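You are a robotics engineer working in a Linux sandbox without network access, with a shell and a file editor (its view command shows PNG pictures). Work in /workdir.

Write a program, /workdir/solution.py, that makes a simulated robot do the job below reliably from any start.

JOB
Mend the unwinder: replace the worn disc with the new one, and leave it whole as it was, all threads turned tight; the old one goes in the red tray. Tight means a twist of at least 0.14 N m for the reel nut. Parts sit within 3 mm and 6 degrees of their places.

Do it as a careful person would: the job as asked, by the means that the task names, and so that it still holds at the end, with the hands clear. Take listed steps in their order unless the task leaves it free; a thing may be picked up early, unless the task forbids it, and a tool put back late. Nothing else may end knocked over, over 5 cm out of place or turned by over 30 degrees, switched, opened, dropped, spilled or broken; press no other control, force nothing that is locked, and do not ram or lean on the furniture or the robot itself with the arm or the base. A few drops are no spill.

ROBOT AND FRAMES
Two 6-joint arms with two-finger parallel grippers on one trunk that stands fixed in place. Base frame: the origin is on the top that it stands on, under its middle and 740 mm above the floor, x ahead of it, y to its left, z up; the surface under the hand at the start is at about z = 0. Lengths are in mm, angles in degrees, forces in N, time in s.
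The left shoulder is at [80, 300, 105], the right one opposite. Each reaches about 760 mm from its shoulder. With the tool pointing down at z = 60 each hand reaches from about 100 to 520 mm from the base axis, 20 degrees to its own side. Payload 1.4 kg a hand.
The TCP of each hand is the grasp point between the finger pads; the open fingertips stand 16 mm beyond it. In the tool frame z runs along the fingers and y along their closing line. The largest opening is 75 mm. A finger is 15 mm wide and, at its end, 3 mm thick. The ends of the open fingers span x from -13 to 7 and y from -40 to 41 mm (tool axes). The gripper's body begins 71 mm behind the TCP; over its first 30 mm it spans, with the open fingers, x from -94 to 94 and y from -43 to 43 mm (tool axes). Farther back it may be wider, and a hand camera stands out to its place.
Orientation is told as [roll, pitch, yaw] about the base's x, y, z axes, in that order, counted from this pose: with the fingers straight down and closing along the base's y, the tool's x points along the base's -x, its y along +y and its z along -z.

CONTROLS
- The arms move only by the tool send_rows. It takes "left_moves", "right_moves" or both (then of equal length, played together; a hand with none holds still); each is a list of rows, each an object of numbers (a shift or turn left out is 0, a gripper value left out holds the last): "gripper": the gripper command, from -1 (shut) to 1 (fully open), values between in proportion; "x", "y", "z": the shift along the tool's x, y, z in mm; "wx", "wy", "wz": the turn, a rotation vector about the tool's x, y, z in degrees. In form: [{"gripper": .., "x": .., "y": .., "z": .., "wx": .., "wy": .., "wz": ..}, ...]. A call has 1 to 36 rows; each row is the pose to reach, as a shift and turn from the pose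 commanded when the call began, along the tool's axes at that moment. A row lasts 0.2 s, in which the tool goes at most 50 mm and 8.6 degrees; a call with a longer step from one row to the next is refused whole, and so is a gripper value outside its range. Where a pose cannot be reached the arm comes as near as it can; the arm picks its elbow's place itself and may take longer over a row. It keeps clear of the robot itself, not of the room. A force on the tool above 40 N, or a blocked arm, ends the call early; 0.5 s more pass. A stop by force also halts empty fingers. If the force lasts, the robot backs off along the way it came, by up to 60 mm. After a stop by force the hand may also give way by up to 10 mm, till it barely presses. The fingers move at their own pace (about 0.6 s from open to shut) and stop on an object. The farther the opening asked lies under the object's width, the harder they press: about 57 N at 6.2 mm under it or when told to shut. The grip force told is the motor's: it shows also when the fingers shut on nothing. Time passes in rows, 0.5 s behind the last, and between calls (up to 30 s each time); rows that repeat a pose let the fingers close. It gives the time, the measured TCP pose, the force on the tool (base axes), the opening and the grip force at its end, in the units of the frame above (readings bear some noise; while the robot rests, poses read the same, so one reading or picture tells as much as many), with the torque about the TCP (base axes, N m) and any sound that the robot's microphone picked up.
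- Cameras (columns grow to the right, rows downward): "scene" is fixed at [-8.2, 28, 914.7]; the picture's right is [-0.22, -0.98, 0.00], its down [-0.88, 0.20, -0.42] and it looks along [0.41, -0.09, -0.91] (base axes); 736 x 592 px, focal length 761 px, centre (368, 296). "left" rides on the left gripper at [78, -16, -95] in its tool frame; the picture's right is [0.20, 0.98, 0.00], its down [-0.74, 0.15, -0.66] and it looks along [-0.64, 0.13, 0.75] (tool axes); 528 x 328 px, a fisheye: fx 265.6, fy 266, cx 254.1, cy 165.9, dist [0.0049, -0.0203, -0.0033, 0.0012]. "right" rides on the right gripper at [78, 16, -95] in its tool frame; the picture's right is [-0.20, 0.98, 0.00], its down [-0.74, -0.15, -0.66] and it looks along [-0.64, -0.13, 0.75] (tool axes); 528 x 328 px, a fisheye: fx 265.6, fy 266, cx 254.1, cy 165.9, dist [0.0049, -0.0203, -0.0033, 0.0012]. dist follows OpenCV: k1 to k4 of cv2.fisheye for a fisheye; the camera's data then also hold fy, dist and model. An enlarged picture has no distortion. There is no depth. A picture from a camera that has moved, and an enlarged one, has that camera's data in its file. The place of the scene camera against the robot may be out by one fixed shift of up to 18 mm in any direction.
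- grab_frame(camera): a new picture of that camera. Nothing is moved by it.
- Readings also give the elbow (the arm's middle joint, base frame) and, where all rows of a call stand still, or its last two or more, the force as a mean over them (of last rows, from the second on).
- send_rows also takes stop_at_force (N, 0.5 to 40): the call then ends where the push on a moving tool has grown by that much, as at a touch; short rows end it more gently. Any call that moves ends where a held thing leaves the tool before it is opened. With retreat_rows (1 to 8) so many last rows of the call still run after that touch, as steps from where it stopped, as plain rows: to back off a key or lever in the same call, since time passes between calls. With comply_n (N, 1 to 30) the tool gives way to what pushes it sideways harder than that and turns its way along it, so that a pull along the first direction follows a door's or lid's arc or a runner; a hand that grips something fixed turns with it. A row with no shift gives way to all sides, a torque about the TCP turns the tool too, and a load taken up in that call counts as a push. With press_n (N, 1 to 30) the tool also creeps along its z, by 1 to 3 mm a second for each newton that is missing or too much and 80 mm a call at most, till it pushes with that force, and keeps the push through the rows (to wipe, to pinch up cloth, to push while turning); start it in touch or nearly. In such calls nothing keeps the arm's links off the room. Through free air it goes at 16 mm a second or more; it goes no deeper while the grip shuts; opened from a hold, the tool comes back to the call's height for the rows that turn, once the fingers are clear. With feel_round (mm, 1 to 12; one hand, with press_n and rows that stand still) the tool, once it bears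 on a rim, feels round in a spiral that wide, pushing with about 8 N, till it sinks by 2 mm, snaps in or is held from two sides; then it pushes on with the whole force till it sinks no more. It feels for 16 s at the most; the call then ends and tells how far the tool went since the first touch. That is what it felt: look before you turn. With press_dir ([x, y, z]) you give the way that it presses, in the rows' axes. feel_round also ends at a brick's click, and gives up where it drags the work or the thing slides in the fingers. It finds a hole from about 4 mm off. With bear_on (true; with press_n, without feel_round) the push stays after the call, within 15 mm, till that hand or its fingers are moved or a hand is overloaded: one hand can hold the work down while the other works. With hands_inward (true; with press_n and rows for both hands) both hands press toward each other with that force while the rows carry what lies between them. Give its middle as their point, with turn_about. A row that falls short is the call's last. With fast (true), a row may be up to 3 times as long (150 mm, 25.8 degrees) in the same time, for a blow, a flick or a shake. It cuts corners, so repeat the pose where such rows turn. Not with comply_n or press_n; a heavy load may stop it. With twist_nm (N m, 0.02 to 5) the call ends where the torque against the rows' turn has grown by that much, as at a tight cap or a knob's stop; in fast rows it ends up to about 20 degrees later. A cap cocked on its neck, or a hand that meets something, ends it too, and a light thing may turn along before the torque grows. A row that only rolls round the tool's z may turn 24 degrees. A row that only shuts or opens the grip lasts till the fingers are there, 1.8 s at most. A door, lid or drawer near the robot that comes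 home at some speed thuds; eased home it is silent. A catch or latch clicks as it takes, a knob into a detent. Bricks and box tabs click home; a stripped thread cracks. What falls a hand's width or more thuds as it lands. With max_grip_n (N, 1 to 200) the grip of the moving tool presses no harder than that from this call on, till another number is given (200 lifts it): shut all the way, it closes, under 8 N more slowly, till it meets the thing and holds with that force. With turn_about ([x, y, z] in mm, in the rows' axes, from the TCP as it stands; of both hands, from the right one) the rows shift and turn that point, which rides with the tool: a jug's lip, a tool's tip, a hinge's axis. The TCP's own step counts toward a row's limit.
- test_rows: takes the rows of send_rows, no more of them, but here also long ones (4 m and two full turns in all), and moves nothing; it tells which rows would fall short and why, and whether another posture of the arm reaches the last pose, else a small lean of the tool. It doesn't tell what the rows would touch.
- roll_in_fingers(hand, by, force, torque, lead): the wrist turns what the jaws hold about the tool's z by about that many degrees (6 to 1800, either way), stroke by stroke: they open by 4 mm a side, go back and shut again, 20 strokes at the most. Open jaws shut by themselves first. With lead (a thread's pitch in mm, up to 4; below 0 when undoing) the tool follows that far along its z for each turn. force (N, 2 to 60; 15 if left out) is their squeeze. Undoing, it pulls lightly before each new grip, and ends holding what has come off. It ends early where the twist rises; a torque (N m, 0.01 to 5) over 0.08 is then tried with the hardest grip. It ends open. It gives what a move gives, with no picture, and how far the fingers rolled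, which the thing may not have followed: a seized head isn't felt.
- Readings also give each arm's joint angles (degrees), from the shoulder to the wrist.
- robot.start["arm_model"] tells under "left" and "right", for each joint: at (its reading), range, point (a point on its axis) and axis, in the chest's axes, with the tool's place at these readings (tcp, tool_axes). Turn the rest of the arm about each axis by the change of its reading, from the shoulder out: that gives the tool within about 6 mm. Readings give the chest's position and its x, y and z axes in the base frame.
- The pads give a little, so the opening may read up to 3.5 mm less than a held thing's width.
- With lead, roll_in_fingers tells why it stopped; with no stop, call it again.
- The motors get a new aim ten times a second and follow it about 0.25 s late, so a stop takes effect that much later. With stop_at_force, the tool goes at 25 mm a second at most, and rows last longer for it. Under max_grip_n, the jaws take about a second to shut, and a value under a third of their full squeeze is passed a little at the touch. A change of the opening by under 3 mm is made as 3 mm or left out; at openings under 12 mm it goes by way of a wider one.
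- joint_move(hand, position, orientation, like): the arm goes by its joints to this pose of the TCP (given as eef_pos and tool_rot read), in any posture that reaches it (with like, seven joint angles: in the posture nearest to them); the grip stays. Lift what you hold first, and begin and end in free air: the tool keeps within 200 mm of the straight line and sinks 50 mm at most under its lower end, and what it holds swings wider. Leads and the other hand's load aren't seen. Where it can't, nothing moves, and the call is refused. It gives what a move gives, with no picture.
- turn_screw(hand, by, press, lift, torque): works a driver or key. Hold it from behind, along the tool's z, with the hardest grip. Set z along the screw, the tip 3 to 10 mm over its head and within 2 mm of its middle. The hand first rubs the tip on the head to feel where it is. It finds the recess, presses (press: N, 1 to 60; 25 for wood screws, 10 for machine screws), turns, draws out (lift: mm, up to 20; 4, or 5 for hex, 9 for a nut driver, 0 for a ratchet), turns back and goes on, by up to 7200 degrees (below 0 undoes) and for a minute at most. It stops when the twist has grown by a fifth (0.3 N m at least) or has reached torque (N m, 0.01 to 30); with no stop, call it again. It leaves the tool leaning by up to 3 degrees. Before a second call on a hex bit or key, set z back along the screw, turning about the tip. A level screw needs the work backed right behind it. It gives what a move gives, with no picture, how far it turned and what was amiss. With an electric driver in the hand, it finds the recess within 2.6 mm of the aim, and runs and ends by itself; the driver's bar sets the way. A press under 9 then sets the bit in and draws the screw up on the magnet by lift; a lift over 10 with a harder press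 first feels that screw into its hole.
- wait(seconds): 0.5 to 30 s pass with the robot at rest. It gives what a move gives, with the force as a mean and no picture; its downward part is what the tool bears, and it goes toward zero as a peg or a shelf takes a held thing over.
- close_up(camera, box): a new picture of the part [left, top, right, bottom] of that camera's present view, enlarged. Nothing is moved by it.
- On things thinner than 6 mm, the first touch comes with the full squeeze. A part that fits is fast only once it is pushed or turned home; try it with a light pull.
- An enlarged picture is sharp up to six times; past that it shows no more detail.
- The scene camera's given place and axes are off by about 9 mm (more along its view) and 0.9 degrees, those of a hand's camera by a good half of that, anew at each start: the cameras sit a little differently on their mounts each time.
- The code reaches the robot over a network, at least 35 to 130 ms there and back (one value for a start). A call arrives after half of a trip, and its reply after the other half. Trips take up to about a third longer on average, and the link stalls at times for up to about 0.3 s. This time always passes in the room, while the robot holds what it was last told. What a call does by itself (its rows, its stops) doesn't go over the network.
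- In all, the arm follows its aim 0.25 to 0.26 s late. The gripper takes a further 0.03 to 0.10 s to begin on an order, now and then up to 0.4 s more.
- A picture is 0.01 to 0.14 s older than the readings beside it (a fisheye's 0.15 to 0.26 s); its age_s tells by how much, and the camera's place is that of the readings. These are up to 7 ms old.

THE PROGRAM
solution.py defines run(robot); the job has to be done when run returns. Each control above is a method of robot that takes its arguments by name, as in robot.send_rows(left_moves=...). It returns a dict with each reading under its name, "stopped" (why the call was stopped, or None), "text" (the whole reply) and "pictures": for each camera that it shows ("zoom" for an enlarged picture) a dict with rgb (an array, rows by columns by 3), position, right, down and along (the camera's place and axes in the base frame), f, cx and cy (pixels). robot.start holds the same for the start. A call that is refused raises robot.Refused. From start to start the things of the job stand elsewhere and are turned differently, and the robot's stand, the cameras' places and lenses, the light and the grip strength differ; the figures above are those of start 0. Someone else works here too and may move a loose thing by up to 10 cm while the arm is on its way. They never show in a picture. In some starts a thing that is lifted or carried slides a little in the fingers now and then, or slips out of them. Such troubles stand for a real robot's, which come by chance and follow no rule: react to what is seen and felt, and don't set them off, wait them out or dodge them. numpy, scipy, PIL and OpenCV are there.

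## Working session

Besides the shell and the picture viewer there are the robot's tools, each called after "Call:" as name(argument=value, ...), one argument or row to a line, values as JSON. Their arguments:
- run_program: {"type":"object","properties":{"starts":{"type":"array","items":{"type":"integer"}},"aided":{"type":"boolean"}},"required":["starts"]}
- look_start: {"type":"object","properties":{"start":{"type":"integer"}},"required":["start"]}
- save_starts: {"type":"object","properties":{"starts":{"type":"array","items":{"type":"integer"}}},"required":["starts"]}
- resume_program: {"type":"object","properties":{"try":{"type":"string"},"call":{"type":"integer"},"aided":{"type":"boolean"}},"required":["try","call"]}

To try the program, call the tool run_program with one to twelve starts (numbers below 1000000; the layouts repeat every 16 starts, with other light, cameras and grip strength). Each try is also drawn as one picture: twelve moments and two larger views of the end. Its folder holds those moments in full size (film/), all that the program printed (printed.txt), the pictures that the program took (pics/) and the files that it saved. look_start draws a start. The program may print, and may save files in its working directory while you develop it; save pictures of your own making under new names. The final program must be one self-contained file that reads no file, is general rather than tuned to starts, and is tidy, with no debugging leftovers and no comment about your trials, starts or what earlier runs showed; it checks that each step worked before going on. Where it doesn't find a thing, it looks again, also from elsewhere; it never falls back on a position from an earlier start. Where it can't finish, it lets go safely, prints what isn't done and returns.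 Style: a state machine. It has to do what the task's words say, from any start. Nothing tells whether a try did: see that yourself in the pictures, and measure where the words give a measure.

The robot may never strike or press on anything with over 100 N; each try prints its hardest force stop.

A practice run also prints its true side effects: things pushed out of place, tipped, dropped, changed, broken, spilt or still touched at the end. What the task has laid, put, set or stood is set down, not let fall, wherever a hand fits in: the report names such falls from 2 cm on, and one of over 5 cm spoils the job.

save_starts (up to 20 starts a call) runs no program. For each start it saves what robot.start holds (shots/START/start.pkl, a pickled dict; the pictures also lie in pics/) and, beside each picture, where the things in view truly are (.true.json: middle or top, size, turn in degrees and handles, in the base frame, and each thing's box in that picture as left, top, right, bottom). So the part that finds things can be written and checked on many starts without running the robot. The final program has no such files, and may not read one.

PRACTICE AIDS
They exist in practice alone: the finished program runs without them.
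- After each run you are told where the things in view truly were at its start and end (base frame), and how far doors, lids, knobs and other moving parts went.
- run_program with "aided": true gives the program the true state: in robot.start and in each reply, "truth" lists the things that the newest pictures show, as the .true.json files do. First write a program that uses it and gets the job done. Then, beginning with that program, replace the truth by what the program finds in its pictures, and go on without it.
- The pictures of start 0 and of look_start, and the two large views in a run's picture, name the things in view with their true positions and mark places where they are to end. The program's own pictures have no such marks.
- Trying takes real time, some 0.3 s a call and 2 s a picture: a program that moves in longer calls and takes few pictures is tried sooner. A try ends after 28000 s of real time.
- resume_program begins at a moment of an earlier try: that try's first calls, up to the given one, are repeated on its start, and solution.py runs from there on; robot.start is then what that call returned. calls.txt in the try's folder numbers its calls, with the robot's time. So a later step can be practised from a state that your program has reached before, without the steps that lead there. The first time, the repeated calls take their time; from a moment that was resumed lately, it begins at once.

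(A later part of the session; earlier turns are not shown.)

View /workdir/pics/m0.png

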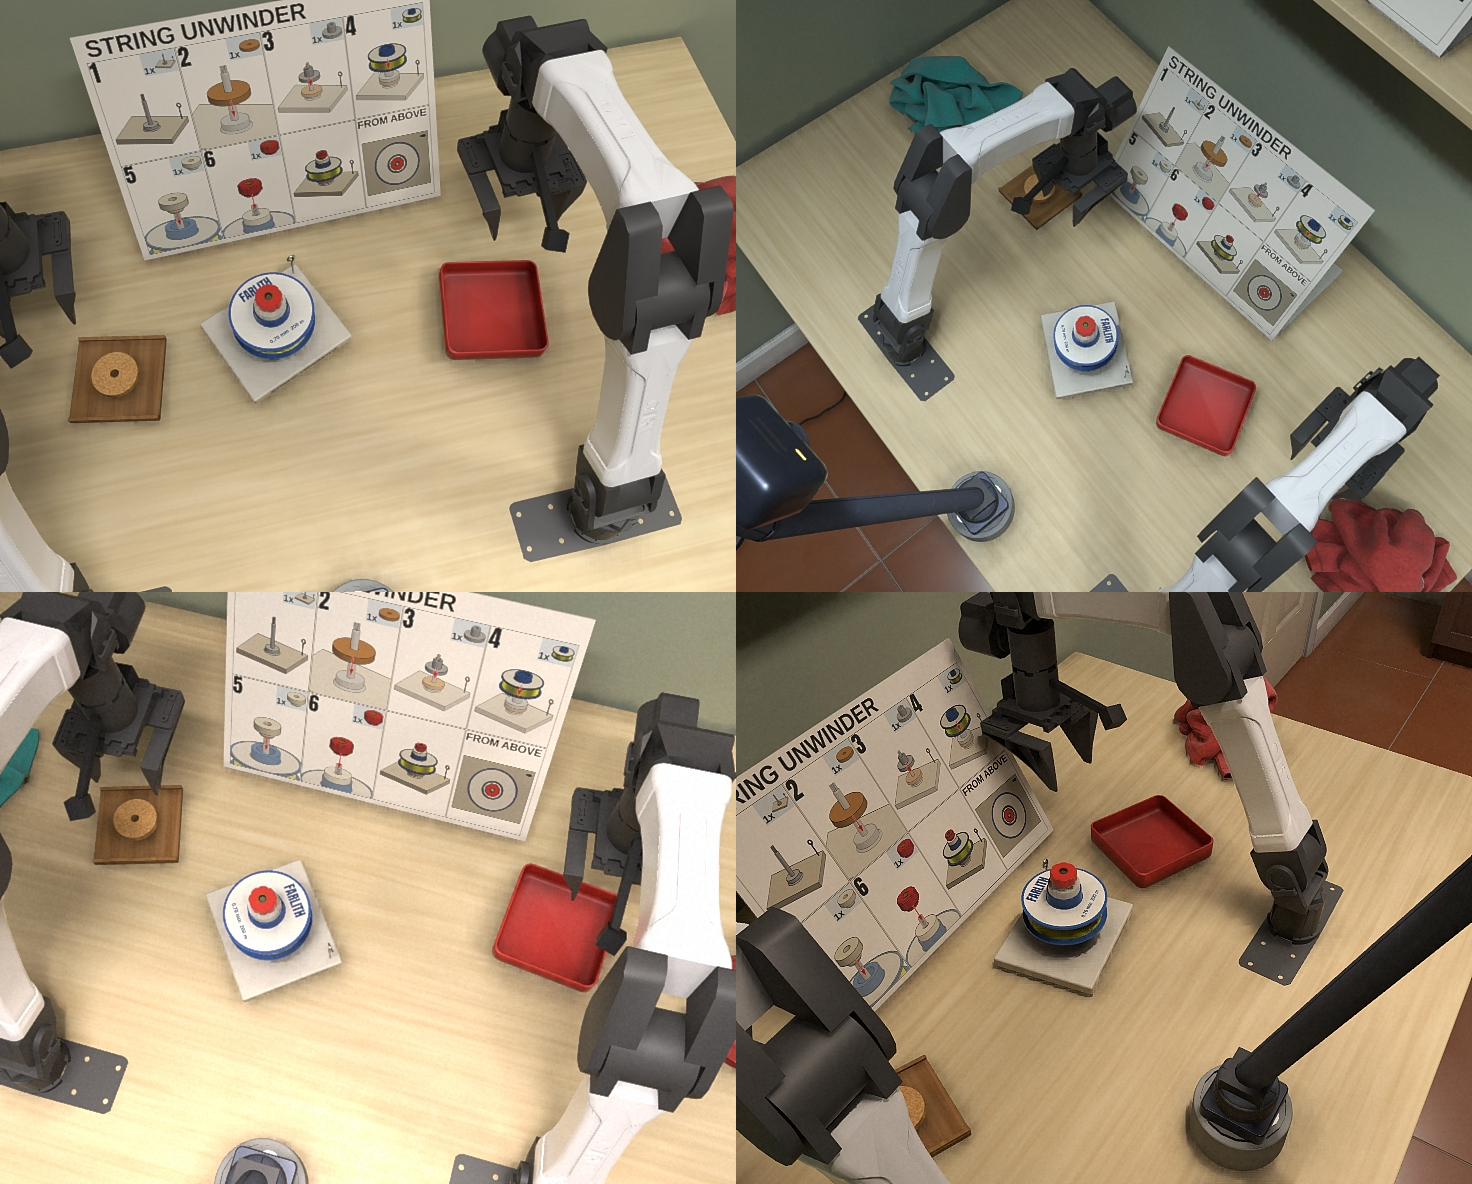

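View /workdir/pics/m1.png

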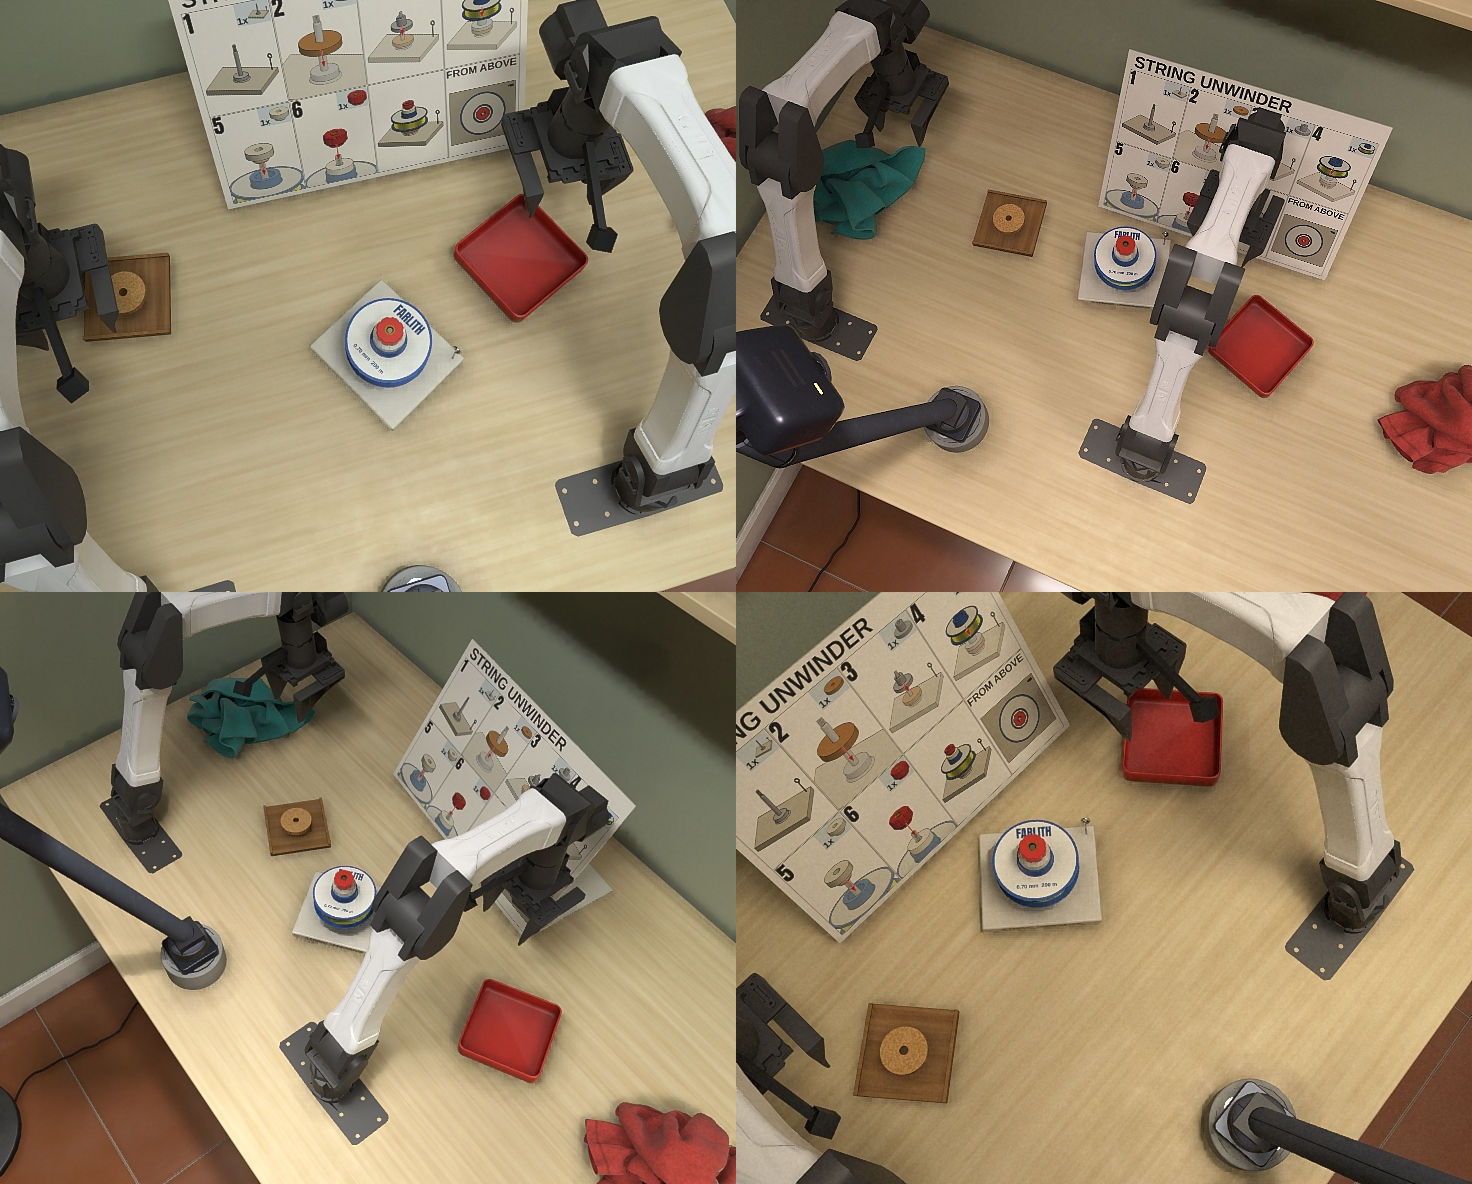

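View /workdir/pics/m2.png

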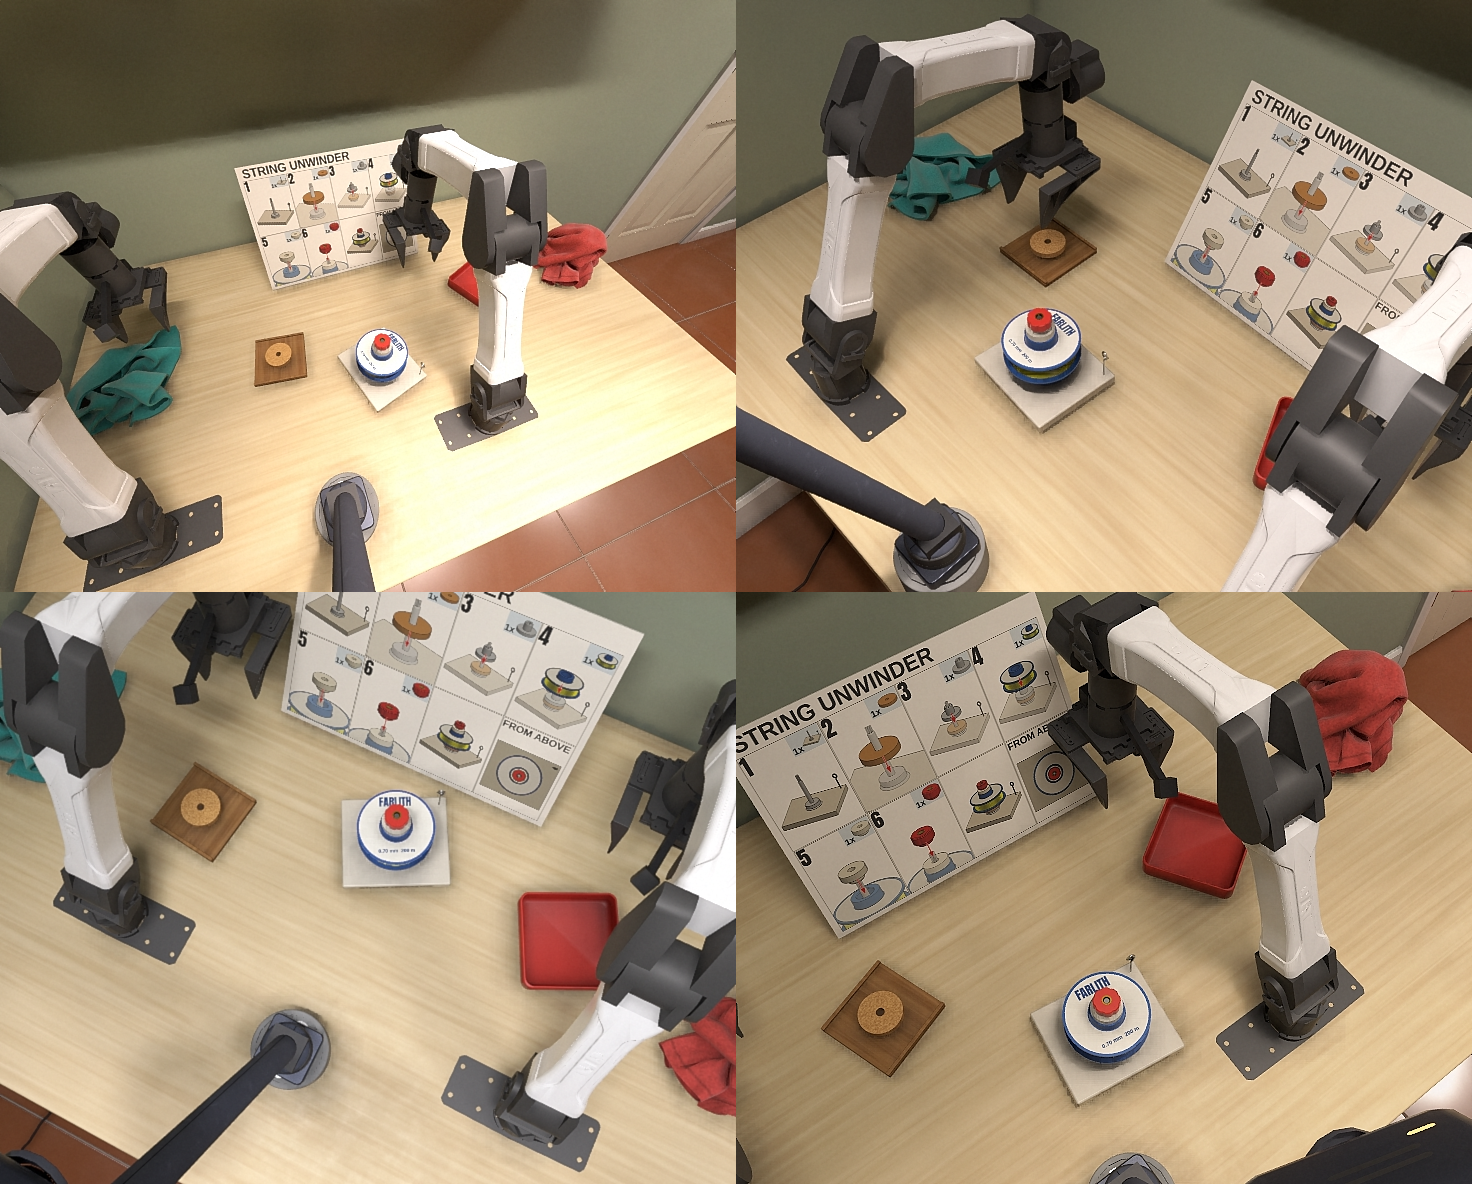

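View /workdir/pics/m3.png

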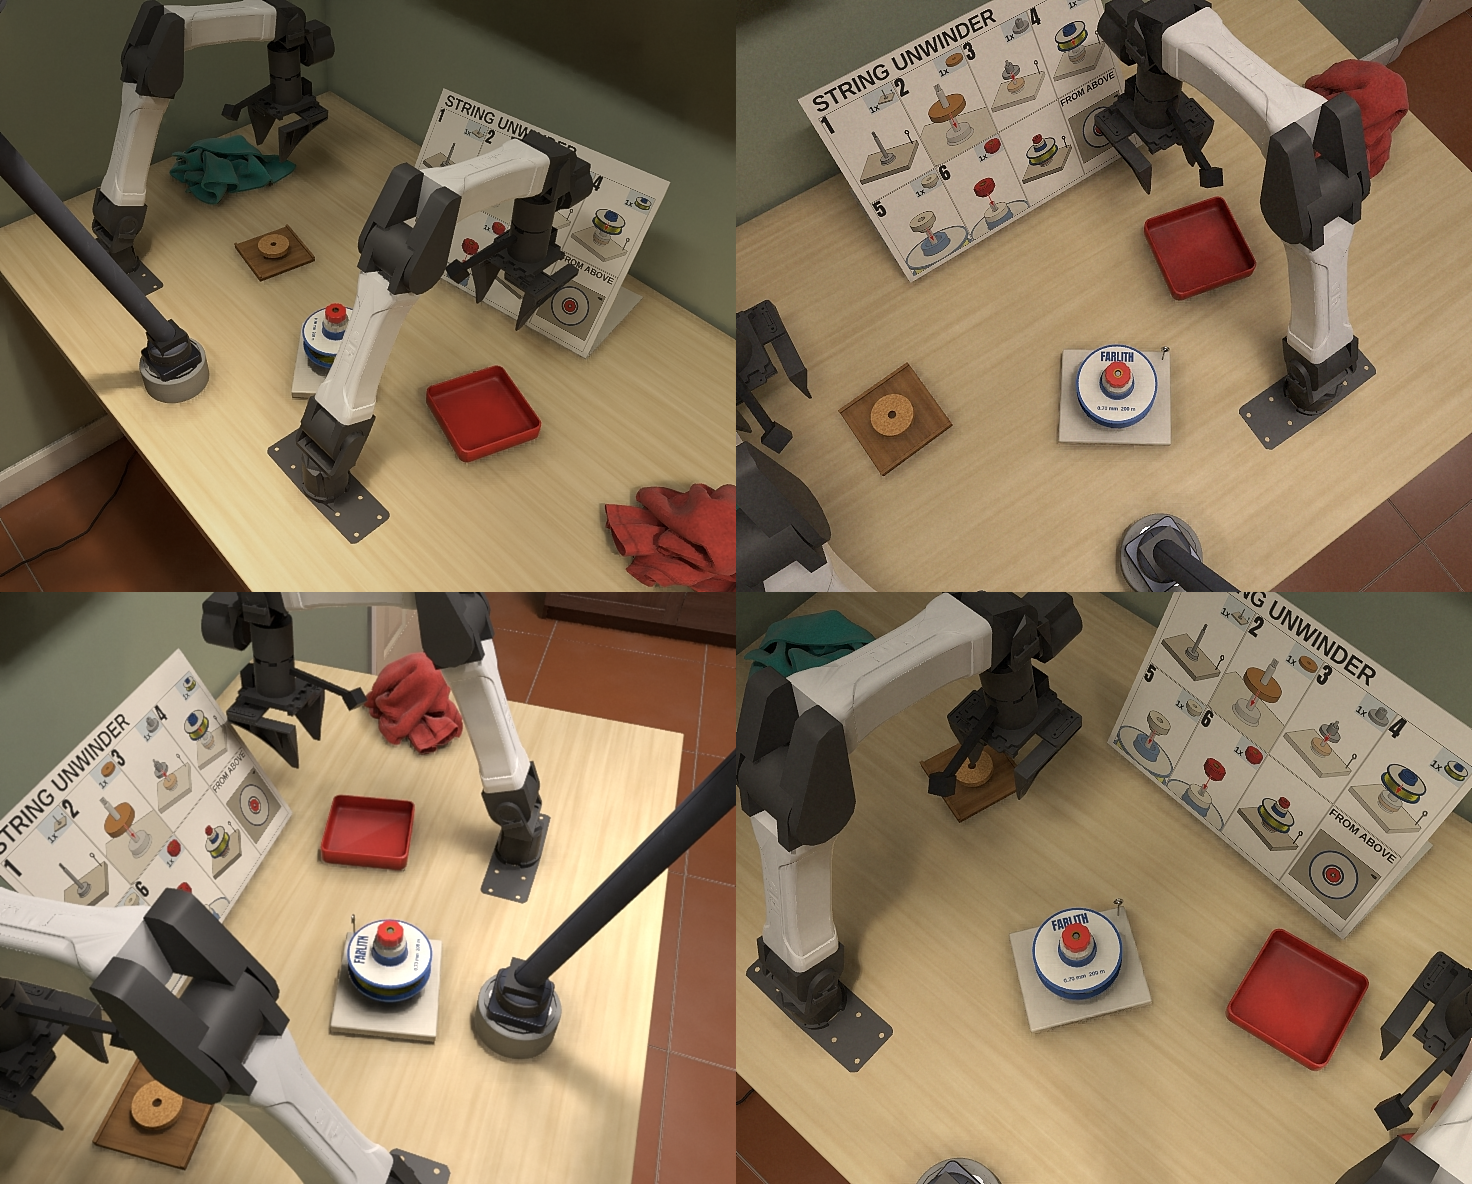

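```bash
cd /workdir; cat > solution.py <<'EOF'
import numpy as np
from PIL import Image
def run(robot):
    print(robot.start.get('truth'))
    for i,b in enumerate([[80,30,280,170],[250,0,440,140],[110,130,300,270],[270,100,450,230],[200,250,360,410],[60,320,180,430]]):
        r=robot.close_up(camera='scene',box=b)
        p=r['pictures']['zoom']
        print({k:v for k,v in p.items() if k!='rgb'},p['rgb'].shape, r['text'])
        Image.fromarray(p['rgb']).save(f'z{i}.png')
    print([a for a in dir(robot) if not a.startswith('_')])
EOF
```

```text
(no output)
```

Call:
run_program(
  starts=[0],
  aided=true,
)

```text
start 0: the program ran to its end; ended at 2 s after 6 calls; force stops 0; side effects: none; picture: runs/002_start0/film.png
truly, at the start (base frame, mm): unwinder base middle [370.0, 29.0, 59.0], turned -66.0 degrees; new disc middle [352.0, 233.0, 21.0], turned 79.0 degrees; string reel middle [370.0, 29.0, 70.0], turned -66.0 degrees; centring bush middle [370.0, 29.0, 93.0], turned -66.0 degrees; reel nut middle [370.0, 29.0, 112.0], turned -66.0 degrees; worn disc middle [370.0, 29.0, 35.0], turned -66.0 degrees; red tray top [337.0, -252.0, 4.0], turned 79.0 degrees; spares board middle [352.0, 233.0, 8.0], turned -101.0 degrees; red tray middle [337.0, -252.0, 15.0], turned -101.0 degrees; towel middle [355.0, 529.0, 22.0], its own corners [[264.0, 512.0, 4.0], [318.0, 578.0, 4.0], [304.0, 613.0, 13.0], [484.0, 438.0, 10.0]], 25% lying open; red t-shirt middle [367.0, -594.0, 32.0], its own corners (two of the hem, then the upper outer ends) [[446.0, -590.0, 1.0], [374.0, -598.0, 1.0], [318.0, -496.0, 1.0], [422.0, -671.0, 1.0]], the middle of its top edge [283.0, -572.0, 5.0], 21% lying open; unwinder leaflet middle [615.0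, -23.0, 133.0], turned -88.0 degrees
truly, at the end (base frame, mm): unwinder base middle [370.0, 29.0, 59.0], turned -66.0 degrees; new disc middle [352.0, 233.0, 21.0], turned 79.0 degrees; string reel middle [370.0, 29.0, 70.0], turned -66.0 degrees; centring bush middle [370.0, 29.0, 93.0], turned -66.0 degrees; reel nut middle [370.0, 29.0, 112.0], turned -66.0 degrees; worn disc middle [370.0, 29.0, 35.0], turned -66.0 degrees; red tray top [337.0, -252.0, 4.0], turned 79.0 degrees; spares board middle [352.0, 233.0, 8.0], turned -101.0 degrees; red tray middle [337.0, -252.0, 15.0], turned -101.0 degrees; towel middle [355.0, 529.0, 22.0], its own corners [[264.0, 512.0, 4.0], [318.0, 578.0, 4.0], [304.0, 613.0, 13.0], [484.0, 438.0, 10.0]], 25% lying open; red t-shirt middle [367.0, -594.0, 32.0], its own corners (two of the hem, then the upper outer ends) [[446.0, -590.0, 1.0], [374.0, -598.0, 1.0], [318.0, -496.0, 1.0], [422.0, -671.0, 1.0]], the middle of its top edge [283.0, -572.0, 5.0], 21% lying open; unwinder leaflet middle [615.0, -23.0, 133.0], turned -88.0 degrees
 22.0], 'corners': [[269.0, 575.0, 15.0], [291.0, 435.0, 14.0], [484.0, 438.0, 10.0], [359.0, 633.0, 18.0]], 'top_z': 61.0, 'own_corners': [[264.0, 512.0, 4.0], [318.0, 578.0, 4.0], [304.0, 613.0, 13.0], [484.0, 438.0, 10.0]], 'lies_open': 0.25}, {'name': 'red t-shirt', 'centre': [367.0, -594.0, 32.0], 'corners': [[268.0, -550.0, 2.0], [438.0, -694.0, 4.0], [468.0, -645.0, 4.0], [320.0, -477.0, 8.0]], 'top_z': 111.0, 'own_corners': [[446.0, -590.0, 1.0], [374.0, -598.0, 1.0], [318.0, -496.0, 1.0], [422.0, -671.0, 1.0]], 'lies_open': 0.21, 'neck': [283.0, -572.0, 5.0]}, {'name': 'unwinder leaflet', 'centre': [615.0, -23.0, 133.0], 'size': [420.0, 193.0, 265.0], 'yaw': -88.0, 'tilt': 0, 'foot_top_z':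 [0.0, 265.0]}]
{'position': array([ -8.2,  28. , 914.7]), 'right': array([-0.2163, -0.9763,  0.    ]), 'down': array([-0.8848,  0.196 , -0.4227]), 'along': array([ 0.4127, -0.0914, -0.9063]), 'f': 2802.0, 'cx': 1059.8, 'cy': 1017.3, 'age_s': 0.122} (592, 736, 3) 3.68 times; it has an f, cx and cy of its own
{'position': array([ -8.2,  28. , 914.7]), 'right': array([-0.2163, -0.9763,  0.    ]), 'down': array([-0.8848,  0.196 , -0.4227]), 'along': array([ 0.4127, -0.0914, -0.9063]), 'f': 2949.4, 'cx': 457.1, 'cy': 1146.6, 'age_s': 0.12} (592, 736, 3) 3.87 times; it has an f, cx and cy of its own
{'position': array([ -8.2,  28. , 914.7]), 'right': array([-0.2163, -0.9763,  0.    ]), 'down': array([-0.8848,  0.196 , -0.4227]), 'along': array([ 0.4127, -0.0914, -0.9063]), 'f': 2949.4, 'cx': 999.4, 'cy': 667.9, 'age_s': 0.104} (592, 736, 3) 3.87 times; it has an f, cx and cy of its own
{'position': array([ -8.2,  28. , 914.7]), 'right': array([-0.2163, -0.9763,  0.    ]), 'down': array([-0.8848,  0.196 , -0.4227]), 'along': array([ 0.4127, -0.0914, -0.9063]), 'f': 3113.3, 'cx': 400.7, 'cy': 831.6, 'age_s': 0.121} (592, 736, 3) 4.09 times; it has an f, cx and cy of its own
{'position': array([ -8.2,  28. , 914.7]), 'right': array([-0.2163, -0.9763,  0.    ]), 'down': array([-0.8848,  0.196 , -0.4227]), 'along': array([ 0.4127, -0.0914, -0.9063]), 'f': 2817.2, 'cx': 693.6, 'cy': 170.2, 'age_s': 0.129} (592, 736, 3) 3.70 times; it has an f, cx and cy of its own
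{'position': array([ -8.2,  28. , 914.7]), 'right': array([-0.2163, -0.9763,  0.    ]), 'down': array([-0.8848,  0.196 , -0.4227]), 'along': array([ 0.4127, -0.0914, -0.9063]), 'f': 4097.7, 'cx': 1702.7, 'cy': -129.2, 'age_s': 0.123} (592, 736, 3) 5.38 times; it has an f, cx and cy of its own
['Refused', 'start']
```

```bash
cd /workdir; ls -R runs/002_start0 | head -50; cat runs/002_start0/calls.txt; cat > mont.py <<'EOF'
import sys
from PIL import Image, ImageDraw
def mont(files,out,cols=3,scale=1.0):
    ims=[Image.open(f).convert('RGB') for f in files]
    ims=[i.resize((int(i.width*scale),int(i.height*scale)),Image.LANCZOS) if scale!=1 else i for i in ims]
    w=max(i.width for i in ims);h=max(i.height for i in ims)
    rows=(len(ims)+cols-1)//cols
    M=Image.new('RGB',(w*cols,h*rows))
    for k,i in enumerate(ims):
        M.paste(i,(w*(k%cols),h*(k//cols)))
        ImageDraw.Draw(M).text((w*(k%cols)+3,h*(k//cols)+3),'/'.join(files[k].split('/')[-3:])[-44:],fill=(255,0,255))
    M.save(out)
if __name__=='__main__':
    mont(sys.argv[4:],sys.argv[1],int(sys.argv[2]),float(sys.argv[3]))
EOF
python3 mont.py pics/a.png 3 0.9 runs/002_start0/z*.png
```

```text
runs/002_start0:
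calls.txt
film
film.png
pics
printed.txt
solution.py
z0.png
z1.png
z2.png
z3.png
z4.png
z5.png

runs/002_start0/film:
00_0s.png
01_0s.png
02_0s.png
03_0s.png
04_0s.png
05_0s.png
06_2s.png
07_2s.png
08_2s.png
09_2s.png
10_2s.png
11_2s.png

runs/002_start0/pics:
000_left.json
000_left.png
000_right.json
000_right.png
000_scene.json
000_scene.png
001_zoom.json
001_zoom.png
002_zoom.json
002_zoom.png
003_zoom.json
003_zoom.png
004_zoom.json
004_zoom.png
005_zoom.json
005_zoom.png
006_zoom.json
006_zoom.png
1 0.1 s close_up
2 0.4 s close_up
3 0.8 s close_up
4 1.1 s close_up
5 1.4 s close_up
6 1.8 s close_up
```

View /workdir/pics/a.png

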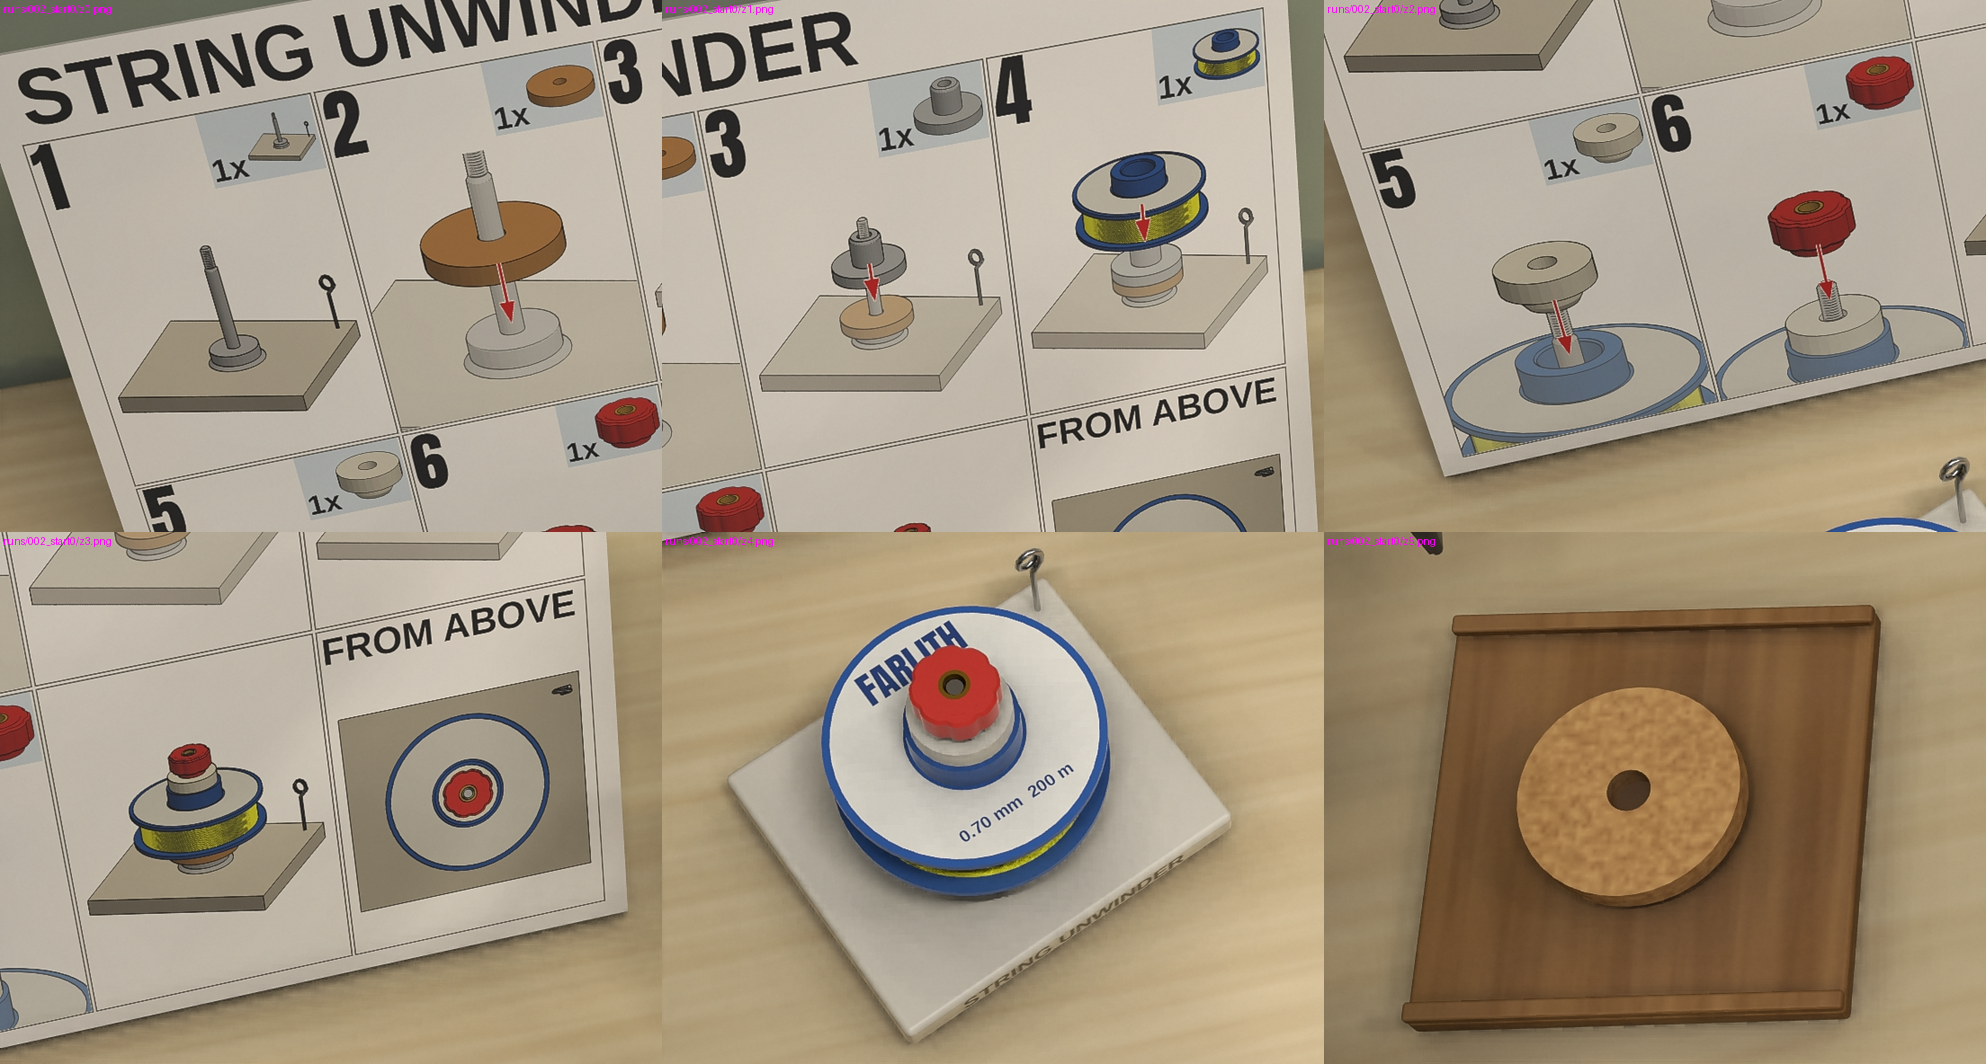

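```bash
cd /workdir; mkdir -p dev; cat > dev/kin0.py <<'EOF'
import numpy as np, pickle
from scipy.spatial.transform import Rotation as Rot
R0=np.diag([-1.,1,-1])
def rot(axis,deg): 
    a=np.asarray(axis,float); return Rot.from_rotvec(a/np.linalg.norm(a)*np.radians(deg)).as_matrix()
class Kin:
    def __init__(s,start,side):
        m=start['arm_model'][side]; k=[0,1,3,4,5,6]
        c=np.array(start['chest position'])
        s.at=np.array(m['at'])[k]; s.rng=np.array(m['range'])[k]; s.pt=np.array(m['point'])[k]+c
        s.ax=np.array(m['axis'])[k]; s.ax/=np.linalg.norm(s.ax,axis=1)[:,None]
        s.tcp=np.array(m['tcp'])+c; s.R=Rot.from_matrix(np.array(m['tool_axes']).T).as_matrix()
    def fk(s,q):
        R=np.eye(3);t=np.zeros(3);A=[];P=[]
        for i in range(6):
            A.append(R@s.ax[i]);P.append(R@s.pt[i]+t)
            r=rot(s.ax[i],q[i]-s.at[i]); t=t+R@(s.pt[i]-r@s.pt[i]);R=R@r
        p=R@s.tcp+t;A=np.array(A)
        J=np.vstack([np.cross(A,p-np.array(P)).T,A.T])
        return p,R@s.R,J
    def ik(s,p,R,q=None):
        q=s.at.copy() if q is None else np.array(q,float)
        for _ in range(60):
            p0,R0_,J=s.fk(q); e=np.r_[p-p0,200*Rot.from_matrix(R@R0_.T).as_rotvec()]
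            if np.linalg.norm(e)<.05: break
            J[3:]*=200
            d=np.degrees(np.linalg.solve(J.T@J+25*np.eye(6),J.T@e)); q+=d*min(1,20/np.abs(d).max())
        return q,np.linalg.norm(e)
if __name__=='__main__':
    np.set_printoptions(precision=1,suppress=True,linewidth=150)
    st=pickle.load(open('shots/0/start.pkl','rb'))
    K=Kin(st,'left')
    p,R,J=K.fk([0,0,90,88,90,0]);print(p,R)
    for th in (0,10,20,30):
      for yaw in (0,45,90):
        out=[]
        for r in (200,230,260,300,340,380,420,460,500,540):
            zs=[]
            q=None
            for z in range(0,300,10):
                q,e=K.ik(np.array([60+r,300,z]),rot([0,0,1],yaw)@rot([0,1,0],-th)@R0,q if q is not None and e<.1 else None)
                if e<.1 and (q>K.rng[:,0]+1).all() and (q<K.rng[:,1]-1).all(): zs.append(z)
            out.append(f'{r}:{min(zs)}-{max(zs)}' if zs else f'{r}:-')
        print(th,yaw,' '.join(out))
    import json
    for s in range(16):
        T={t['name']:t for t in json.load(open(f'shots/{s}/pics/000_scene.true.json'))['things']}
        d=lambda n,y: int(np.hypot(T[n]['centre'][0]-60,T[n]['centre'][1]-y))
        st=pickle.load(open(f'shots/{s}/start.pkl','rb'))
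        print(s,'base L/R',d('unwinder base',300),d('unwinder base',-300),'disc',d('new disc',300),d('new disc',-300),'tray',d('red tray',300),d('red tray',-300), st['left_eef_pos'],st['right_eef_pos'])
        for c in ('left','right'):
            P=st['pictures'][c]; R=Rot.from_euler('xyz',st[c+'_tool_rot'],degrees=True).as_matrix()@R0
            print('     ',c,R.T@(P['position']-st[c+'_eef_pos']),100*R.T@P['along'],100*R.T@P['right'],P['rgb'].shape,P['f'],P['cx'],P['cy'],P.get('dist'),P.get('model'))
        P=st['pictures']['scene'];print('      scene',P['position'],P['rgb'].shape,P['f'],P.get('dist'))
EOF
python3 dev/kin0.py
```

```text
[289.4 300.1 187.1] [[-1. -0.  0.]
 [-0.  1. -0.]
 [-0. -0. -1.]]
0 0 200:0-170 230:0-170 260:0-170 300:0-160 340:0-140 380:0-120 420:0-80 460:0-20 500:- 540:-
0 45 200:0-170 230:0-170 260:0-170 300:0-160 340:0-150 380:0-130 420:0-100 460:0-50 500:- 540:-
0 90 200:0-160 230:0-170 260:0-170 300:0-170 340:0-160 380:0-140 420:0-120 460:0-90 500:0-30 540:-
10 0 200:0-200 230:0-210 260:0-210 300:0-200 340:0-190 380:0-180 420:0-150 460:0-110 500:0-40 540:-
10 45 200:0-190 230:0-200 260:0-200 300:0-190 340:0-180 380:0-170 420:0-140 460:0-100 500:0-40 540:-
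10 90 200:0-160 230:0-170 260:0-170 300:0-170 340:0-160 380:0-140 420:0-120 460:0-80 500:0-30 540:-
20 0 200:0-240 230:0-250 260:0-250 300:0-250 340:0-240 380:0-230 420:0-210 460:0-180 500:0-130 540:0-50
20 45 200:0-210 230:0-220 260:0-220 300:0-220 340:0-220 380:0-210 420:0-190 460:0-150 500:0-110 540:0-20
20 90 200:0-150 230:0-160 260:0-160 300:0-160 340:0-150 380:0-140 420:0-110 460:0-80 500:0-20 540:-
30 0 200:0-280 230:0-290 260:0-290 300:0-290 340:0-290 380:0-280 420:0-270 460:0-240 500:0-200 540:0-140
30 45 200:0-230 230:0-240 260:0-250 300:0-260 340:0-250 380:0-240 420:0-230 460:0-200 500:0-160 540:0-90
30 90 200:0-130 230:0-140 260:0-150 300:0-150 340:0-140 380:0-130 420:0-100 460:0-70 500:0-10 540:-
0 base L/R 411 452 disc 299 607 tray 617 281 [397.4, 294.0, 114.6] [398.4, -293.9, 122.1]
      left [ 77.7 -15.9 -95.3] [-64.2  13.4  75.5] [20.3 97.9 -0.1] (328, 528, 3) 265.6 254.1 165.9 [ 0. -0. -0.  0.] fisheye
      right [ 78.6  16.2 -94.7] [-64.3 -13.2  75.5] [-20.2  97.9  -0.1] (328, 528, 3) 265.6 254.1 165.9 [ 0. -0. -0.  0.] fisheye
      scene [ -8.2  28.  914.7] (592, 736, 3) 761.4 None
1 base L/R 306 459 disc 373 780 tray 512 373 [397.3, 293.9, 114.6] [398.1, -294.5, 122.1]
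      left [ 77.3 -15.9 -94.7] [-64.3  13.3  75.4] [20.3 97.9  0.1] (328, 528, 3) 265.6 254.1 165.9 [ 0. -0. -0.  0.] fisheye
      right [ 77.7  16.6 -94.3] [-64.4 -13.4  75.3] [-20.3  97.9   0. ] (328, 528, 3) 265.6 254.1 165.9 [ 0. -0. -0.  0.] fisheye
      scene [   4.7 -286.2 1278.2] (592, 736, 3) 813.3 None
2 base L/R 318 448 disc 326 683 tray 648 330 [396.5, 293.8, 115.3] [398.3, -294.4, 122.9]
      left [ 78.2 -16.5 -95.2] [-64.4  13.3  75.4] [20.3 97.9  0. ] (328, 528, 3) 265.6 254.1 165.9 [ 0. -0. -0.  0.] fisheye
      right [ 78.6  15.9 -94.1] [-64.4 -13.5  75.3] [-20.3  97.9   0.1] (328, 528, 3) 265.6 254.1 165.9 [ 0. -0. -0.  0.] fisheye
      scene [  11.2 -112.1  977.6] (592, 736, 3) 813.3 None
3 base L/R 484 295 disc 270 539 tray 672 232 [398.0, 293.9, 116.8] [398.1, -294.5, 124.9]
      left [ 77.6 -15.8 -95.1] [-64.3  13.3  75.4] [20.3 97.9 -0. ] (328, 528, 3) 265.6 254.1 165.9 [ 0. -0. -0.  0.] fisheye
      right [ 76.3  16.5 -93.1] [-64.3 -13.2  75.5] [-20.1  97.9  -0. ] (328, 528, 3) 265.6 254.1 165.9 [ 0. -0. -0.  0.] fisheye
      scene [-111.6  434.7  774.3] (592, 736, 3) 813.3 None
4 base L/R 425 349 disc 412 689 tray 639 321 [397.9, 294.0, 117.3] [397.9, -294.2, 123.7]
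      left [ 77.6 -16.2 -95. ] [-64.4  13.3  75.4] [20.3 97.9  0.1] (328, 528, 3) 265.6 254.1 165.9 [ 0. -0. -0.  0.] fisheye
      right [ 77.6  16.5 -94.3] [-64.4 -13.4  75.3] [-20.3  97.9   0. ] (328, 528, 3) 265.6 254.1 165.9 [ 0. -0. -0.  0.] fisheye
      scene [ 79.4  39.  967.9] (592, 736, 3) 773.1 None
5 base L/R 534 328 disc 371 481 tray 753 274 [397.4, 294.1, 115.3] [398.6, -295.1, 122.1]
      left [ 78.  -15.8 -95.3] [-64.2  13.3  75.5] [20.3 97.9  0. ] (328, 528, 3) 265.6 254.1 165.9 [ 0. -0. -0.  0.] fisheye
      right [ 78.7  16.3 -94.8] [-64.2 -13.2  75.5] [-20.2  97.9  -0. ] (328, 528, 3) 265.6 254.1 165.9 [ 0. -0. -0.  0.] fisheye
      scene [-163.  -345.7 1299.6] (592, 736, 3) 813.3 None
6 base L/R 423 291 disc 288 485 tray 754 284 [397.5, 293.8, 120.4] [397.8, -294.5, 121.7]
      left [ 77.9 -15.8 -95.1] [-64.3  13.3  75.4] [20.2 97.9 -0. ] (328, 528, 3) 265.6 254.1 165.9 [ 0. -0. -0.  0.] fisheye
      right [ 73.5  15.8 -89.1] [-64.3 -13.3  75.4] [-20.2  97.9  -0. ] (328, 528, 3) 265.6 254.1 165.9 [ 0. -0. -0.  0.] fisheye
      scene [-148.9 -676.1 1190.6] (592, 736, 3) 813.3 None
7 base L/R 495 398 disc 319 580 tray 713 324 [397.9, 294.2, 114.2] [398.0, -294.4, 122.1]
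      left [ 78.  -16.6 -95.2] [-64.4  13.3  75.4] [20.3 97.9 -0. ] (328, 528, 3) 265.6 254.1 165.9 [ 0. -0. -0.  0.] fisheye
      right [ 78.5  15.9 -94.3] [-64.4 -13.3  75.3] [-20.3  97.9   0. ] (328, 528, 3) 265.6 254.1 165.9 [ 0. -0. -0.  0.] fisheye
      scene [115.  142.6 980. ] (592, 736, 3) 813.3 None
8 base L/R 468 229 disc 348 445 tray 825 344 [398.1, 294.1, 114.4] [398.4, -294.9, 122.0]
      left [ 77.4 -16.2 -95.4] [-64.3  13.4  75.4] [20.3 97.9 -0.1] (328, 528, 3) 265.6 254.1 165.9 [ 0. -0. -0.  0.] fisheye
      right [ 77.1  15.9 -94.1] [-64.3 -13.3  75.4] [-20.2  97.9  -0. ] (328, 528, 3) 265.6 254.1 165.9 [ 0. -0. -0.  0.] fisheye
      scene [-68.7 -29.3 616.3] (592, 736, 3) 311.1 None
9 base L/R 272 464 disc 370 696 tray 629 351 [397.8, 294.6, 114.4] [398.2, -294.6, 121.9]
      left [ 77.7 -16.1 -95. ] [-64.2  13.2  75.5] [20.2 97.9  0.1] (328, 528, 3) 265.6 254.1 165.9 [ 0. -0. -0.  0.] fisheye
      right [ 76.8  16.  -94.5] [-64.1 -13.4  75.5] [-20.4  97.9   0.1] (328, 528, 3) 265.6 254.1 165.9 [ 0. -0. -0.  0.] fisheye
      scene [-123.3 -376.2  811.6] (592, 736, 3) 759.3 None
10 base L/R 392 397 disc 182 599 tray 614 233 [397.6, 294.7, 106.8] [398.1, -294.2, 121.5]
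      left [ 78.1 -16.3 -95.3] [-64.2  13.4  75.5] [20.3 97.9 -0. ] (328, 528, 3) 265.6 254.1 165.9 [ 0. -0. -0.  0.] fisheye
      right [ 78.5  16.1 -94.1] [-64.2 -13.5  75.5] [-20.5  97.9   0.1] (328, 528, 3) 265.6 254.1 165.9 [ 0. -0. -0.  0.] fisheye
      scene [  26.1 -113.3  971.1] (592, 736, 3) 714.1 None
11 base L/R 414 235 disc 352 514 tray 708 264 [397.7, 294.5, 114.3] [397.8, -294.4, 122.3]
      left [ 77.7 -16.4 -95.4] [-64.3  13.3  75.4] [20.3 97.9  0. ] (328, 528, 3) 265.6 254.1 165.9 [ 0. -0. -0.  0.] fisheye
      right [ 77.3  15.9 -94.5] [-64.3 -13.4  75.4] [-20.4  97.9  -0. ] (328, 528, 3) 265.6 254.1 165.9 [ 0. -0. -0.  0.] fisheye
      scene [-95.9 101.3 986.8] (592, 736, 3) 813.3 None
12 base L/R 463 220 disc 277 500 tray 706 252 [398.2, 294.4, 114.2] [398.3, -294.7, 121.7]
      left [ 78.3 -16.5 -94.9] [-64.2  13.3  75.5] [20.4 97.9  0. ] (328, 528, 3) 265.6 254.1 165.9 [ 0. -0. -0.  0.] fisheye
      right [ 78.7  16.  -94.4] [-64.3 -13.3  75.5] [-20.2  97.9   0.1] (328, 528, 3) 265.6 254.1 165.9 [ 0. -0. -0.  0.] fisheye
      scene [-302.5 -823.1  957.4] (592, 736, 3) 813.3 None
13 base L/R 397 268 disc 304 566 tray 653 257 [398.4, 293.8, 113.8] [397.8, -295.1, 122.1]
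      left [ 78.2 -15.9 -95.4] [-64.2  13.2  75.5] [20.2 97.9  0. ] (328, 528, 3) 265.6 254.1 165.9 [ 0. -0. -0.  0.] fisheye
      right [ 78.3  16.5 -94.5] [-64.2 -13.4  75.4] [-20.4  97.9   0.1] (328, 528, 3) 265.6 254.1 165.9 [ 0. -0. -0.  0.] fisheye
      scene [ 13.7 113.3 974.7] (592, 736, 3) 730.2 None
14 base L/R 315 319 disc 299 625 tray 596 227 [398.4, 294.4, 115.6] [398.3, -294.8, 122.2]
      left [ 77.9 -16.4 -95.2] [-64.2  13.4  75.5] [20.3 97.9 -0.1] (328, 528, 3) 265.6 254.1 165.9 [ 0. -0. -0.  0.] fisheye
      right [ 78.5  15.7 -94.5] [-64.3 -13.2  75.4] [-20.2  97.9  -0. ] (328, 528, 3) 265.6 254.1 165.9 [ 0. -0. -0.  0.] fisheye
      scene [  9.2 526.  792.4] (592, 736, 3) 734.7 None
15 base L/R 321 444 disc 366 764 tray 580 397 [396.8, 294.0, 114.3] [398.3, -294.8, 121.9]
      left [ 78.1 -16.  -95.3] [-64.2  13.3  75.5] [20.3 97.9  0.1] (328, 528, 3) 265.6 254.1 165.9 [ 0. -0. -0.  0.] fisheye
      right [ 78.2  16.2 -94.7] [-64.2 -13.4  75.5] [-20.3  97.9   0.1] (328, 528, 3) 265.6 254.1 165.9 [ 0. -0. -0.  0.] fisheye
      scene [  67.6 -150.6  943.2] (592, 736, 3) 813.3 None
```

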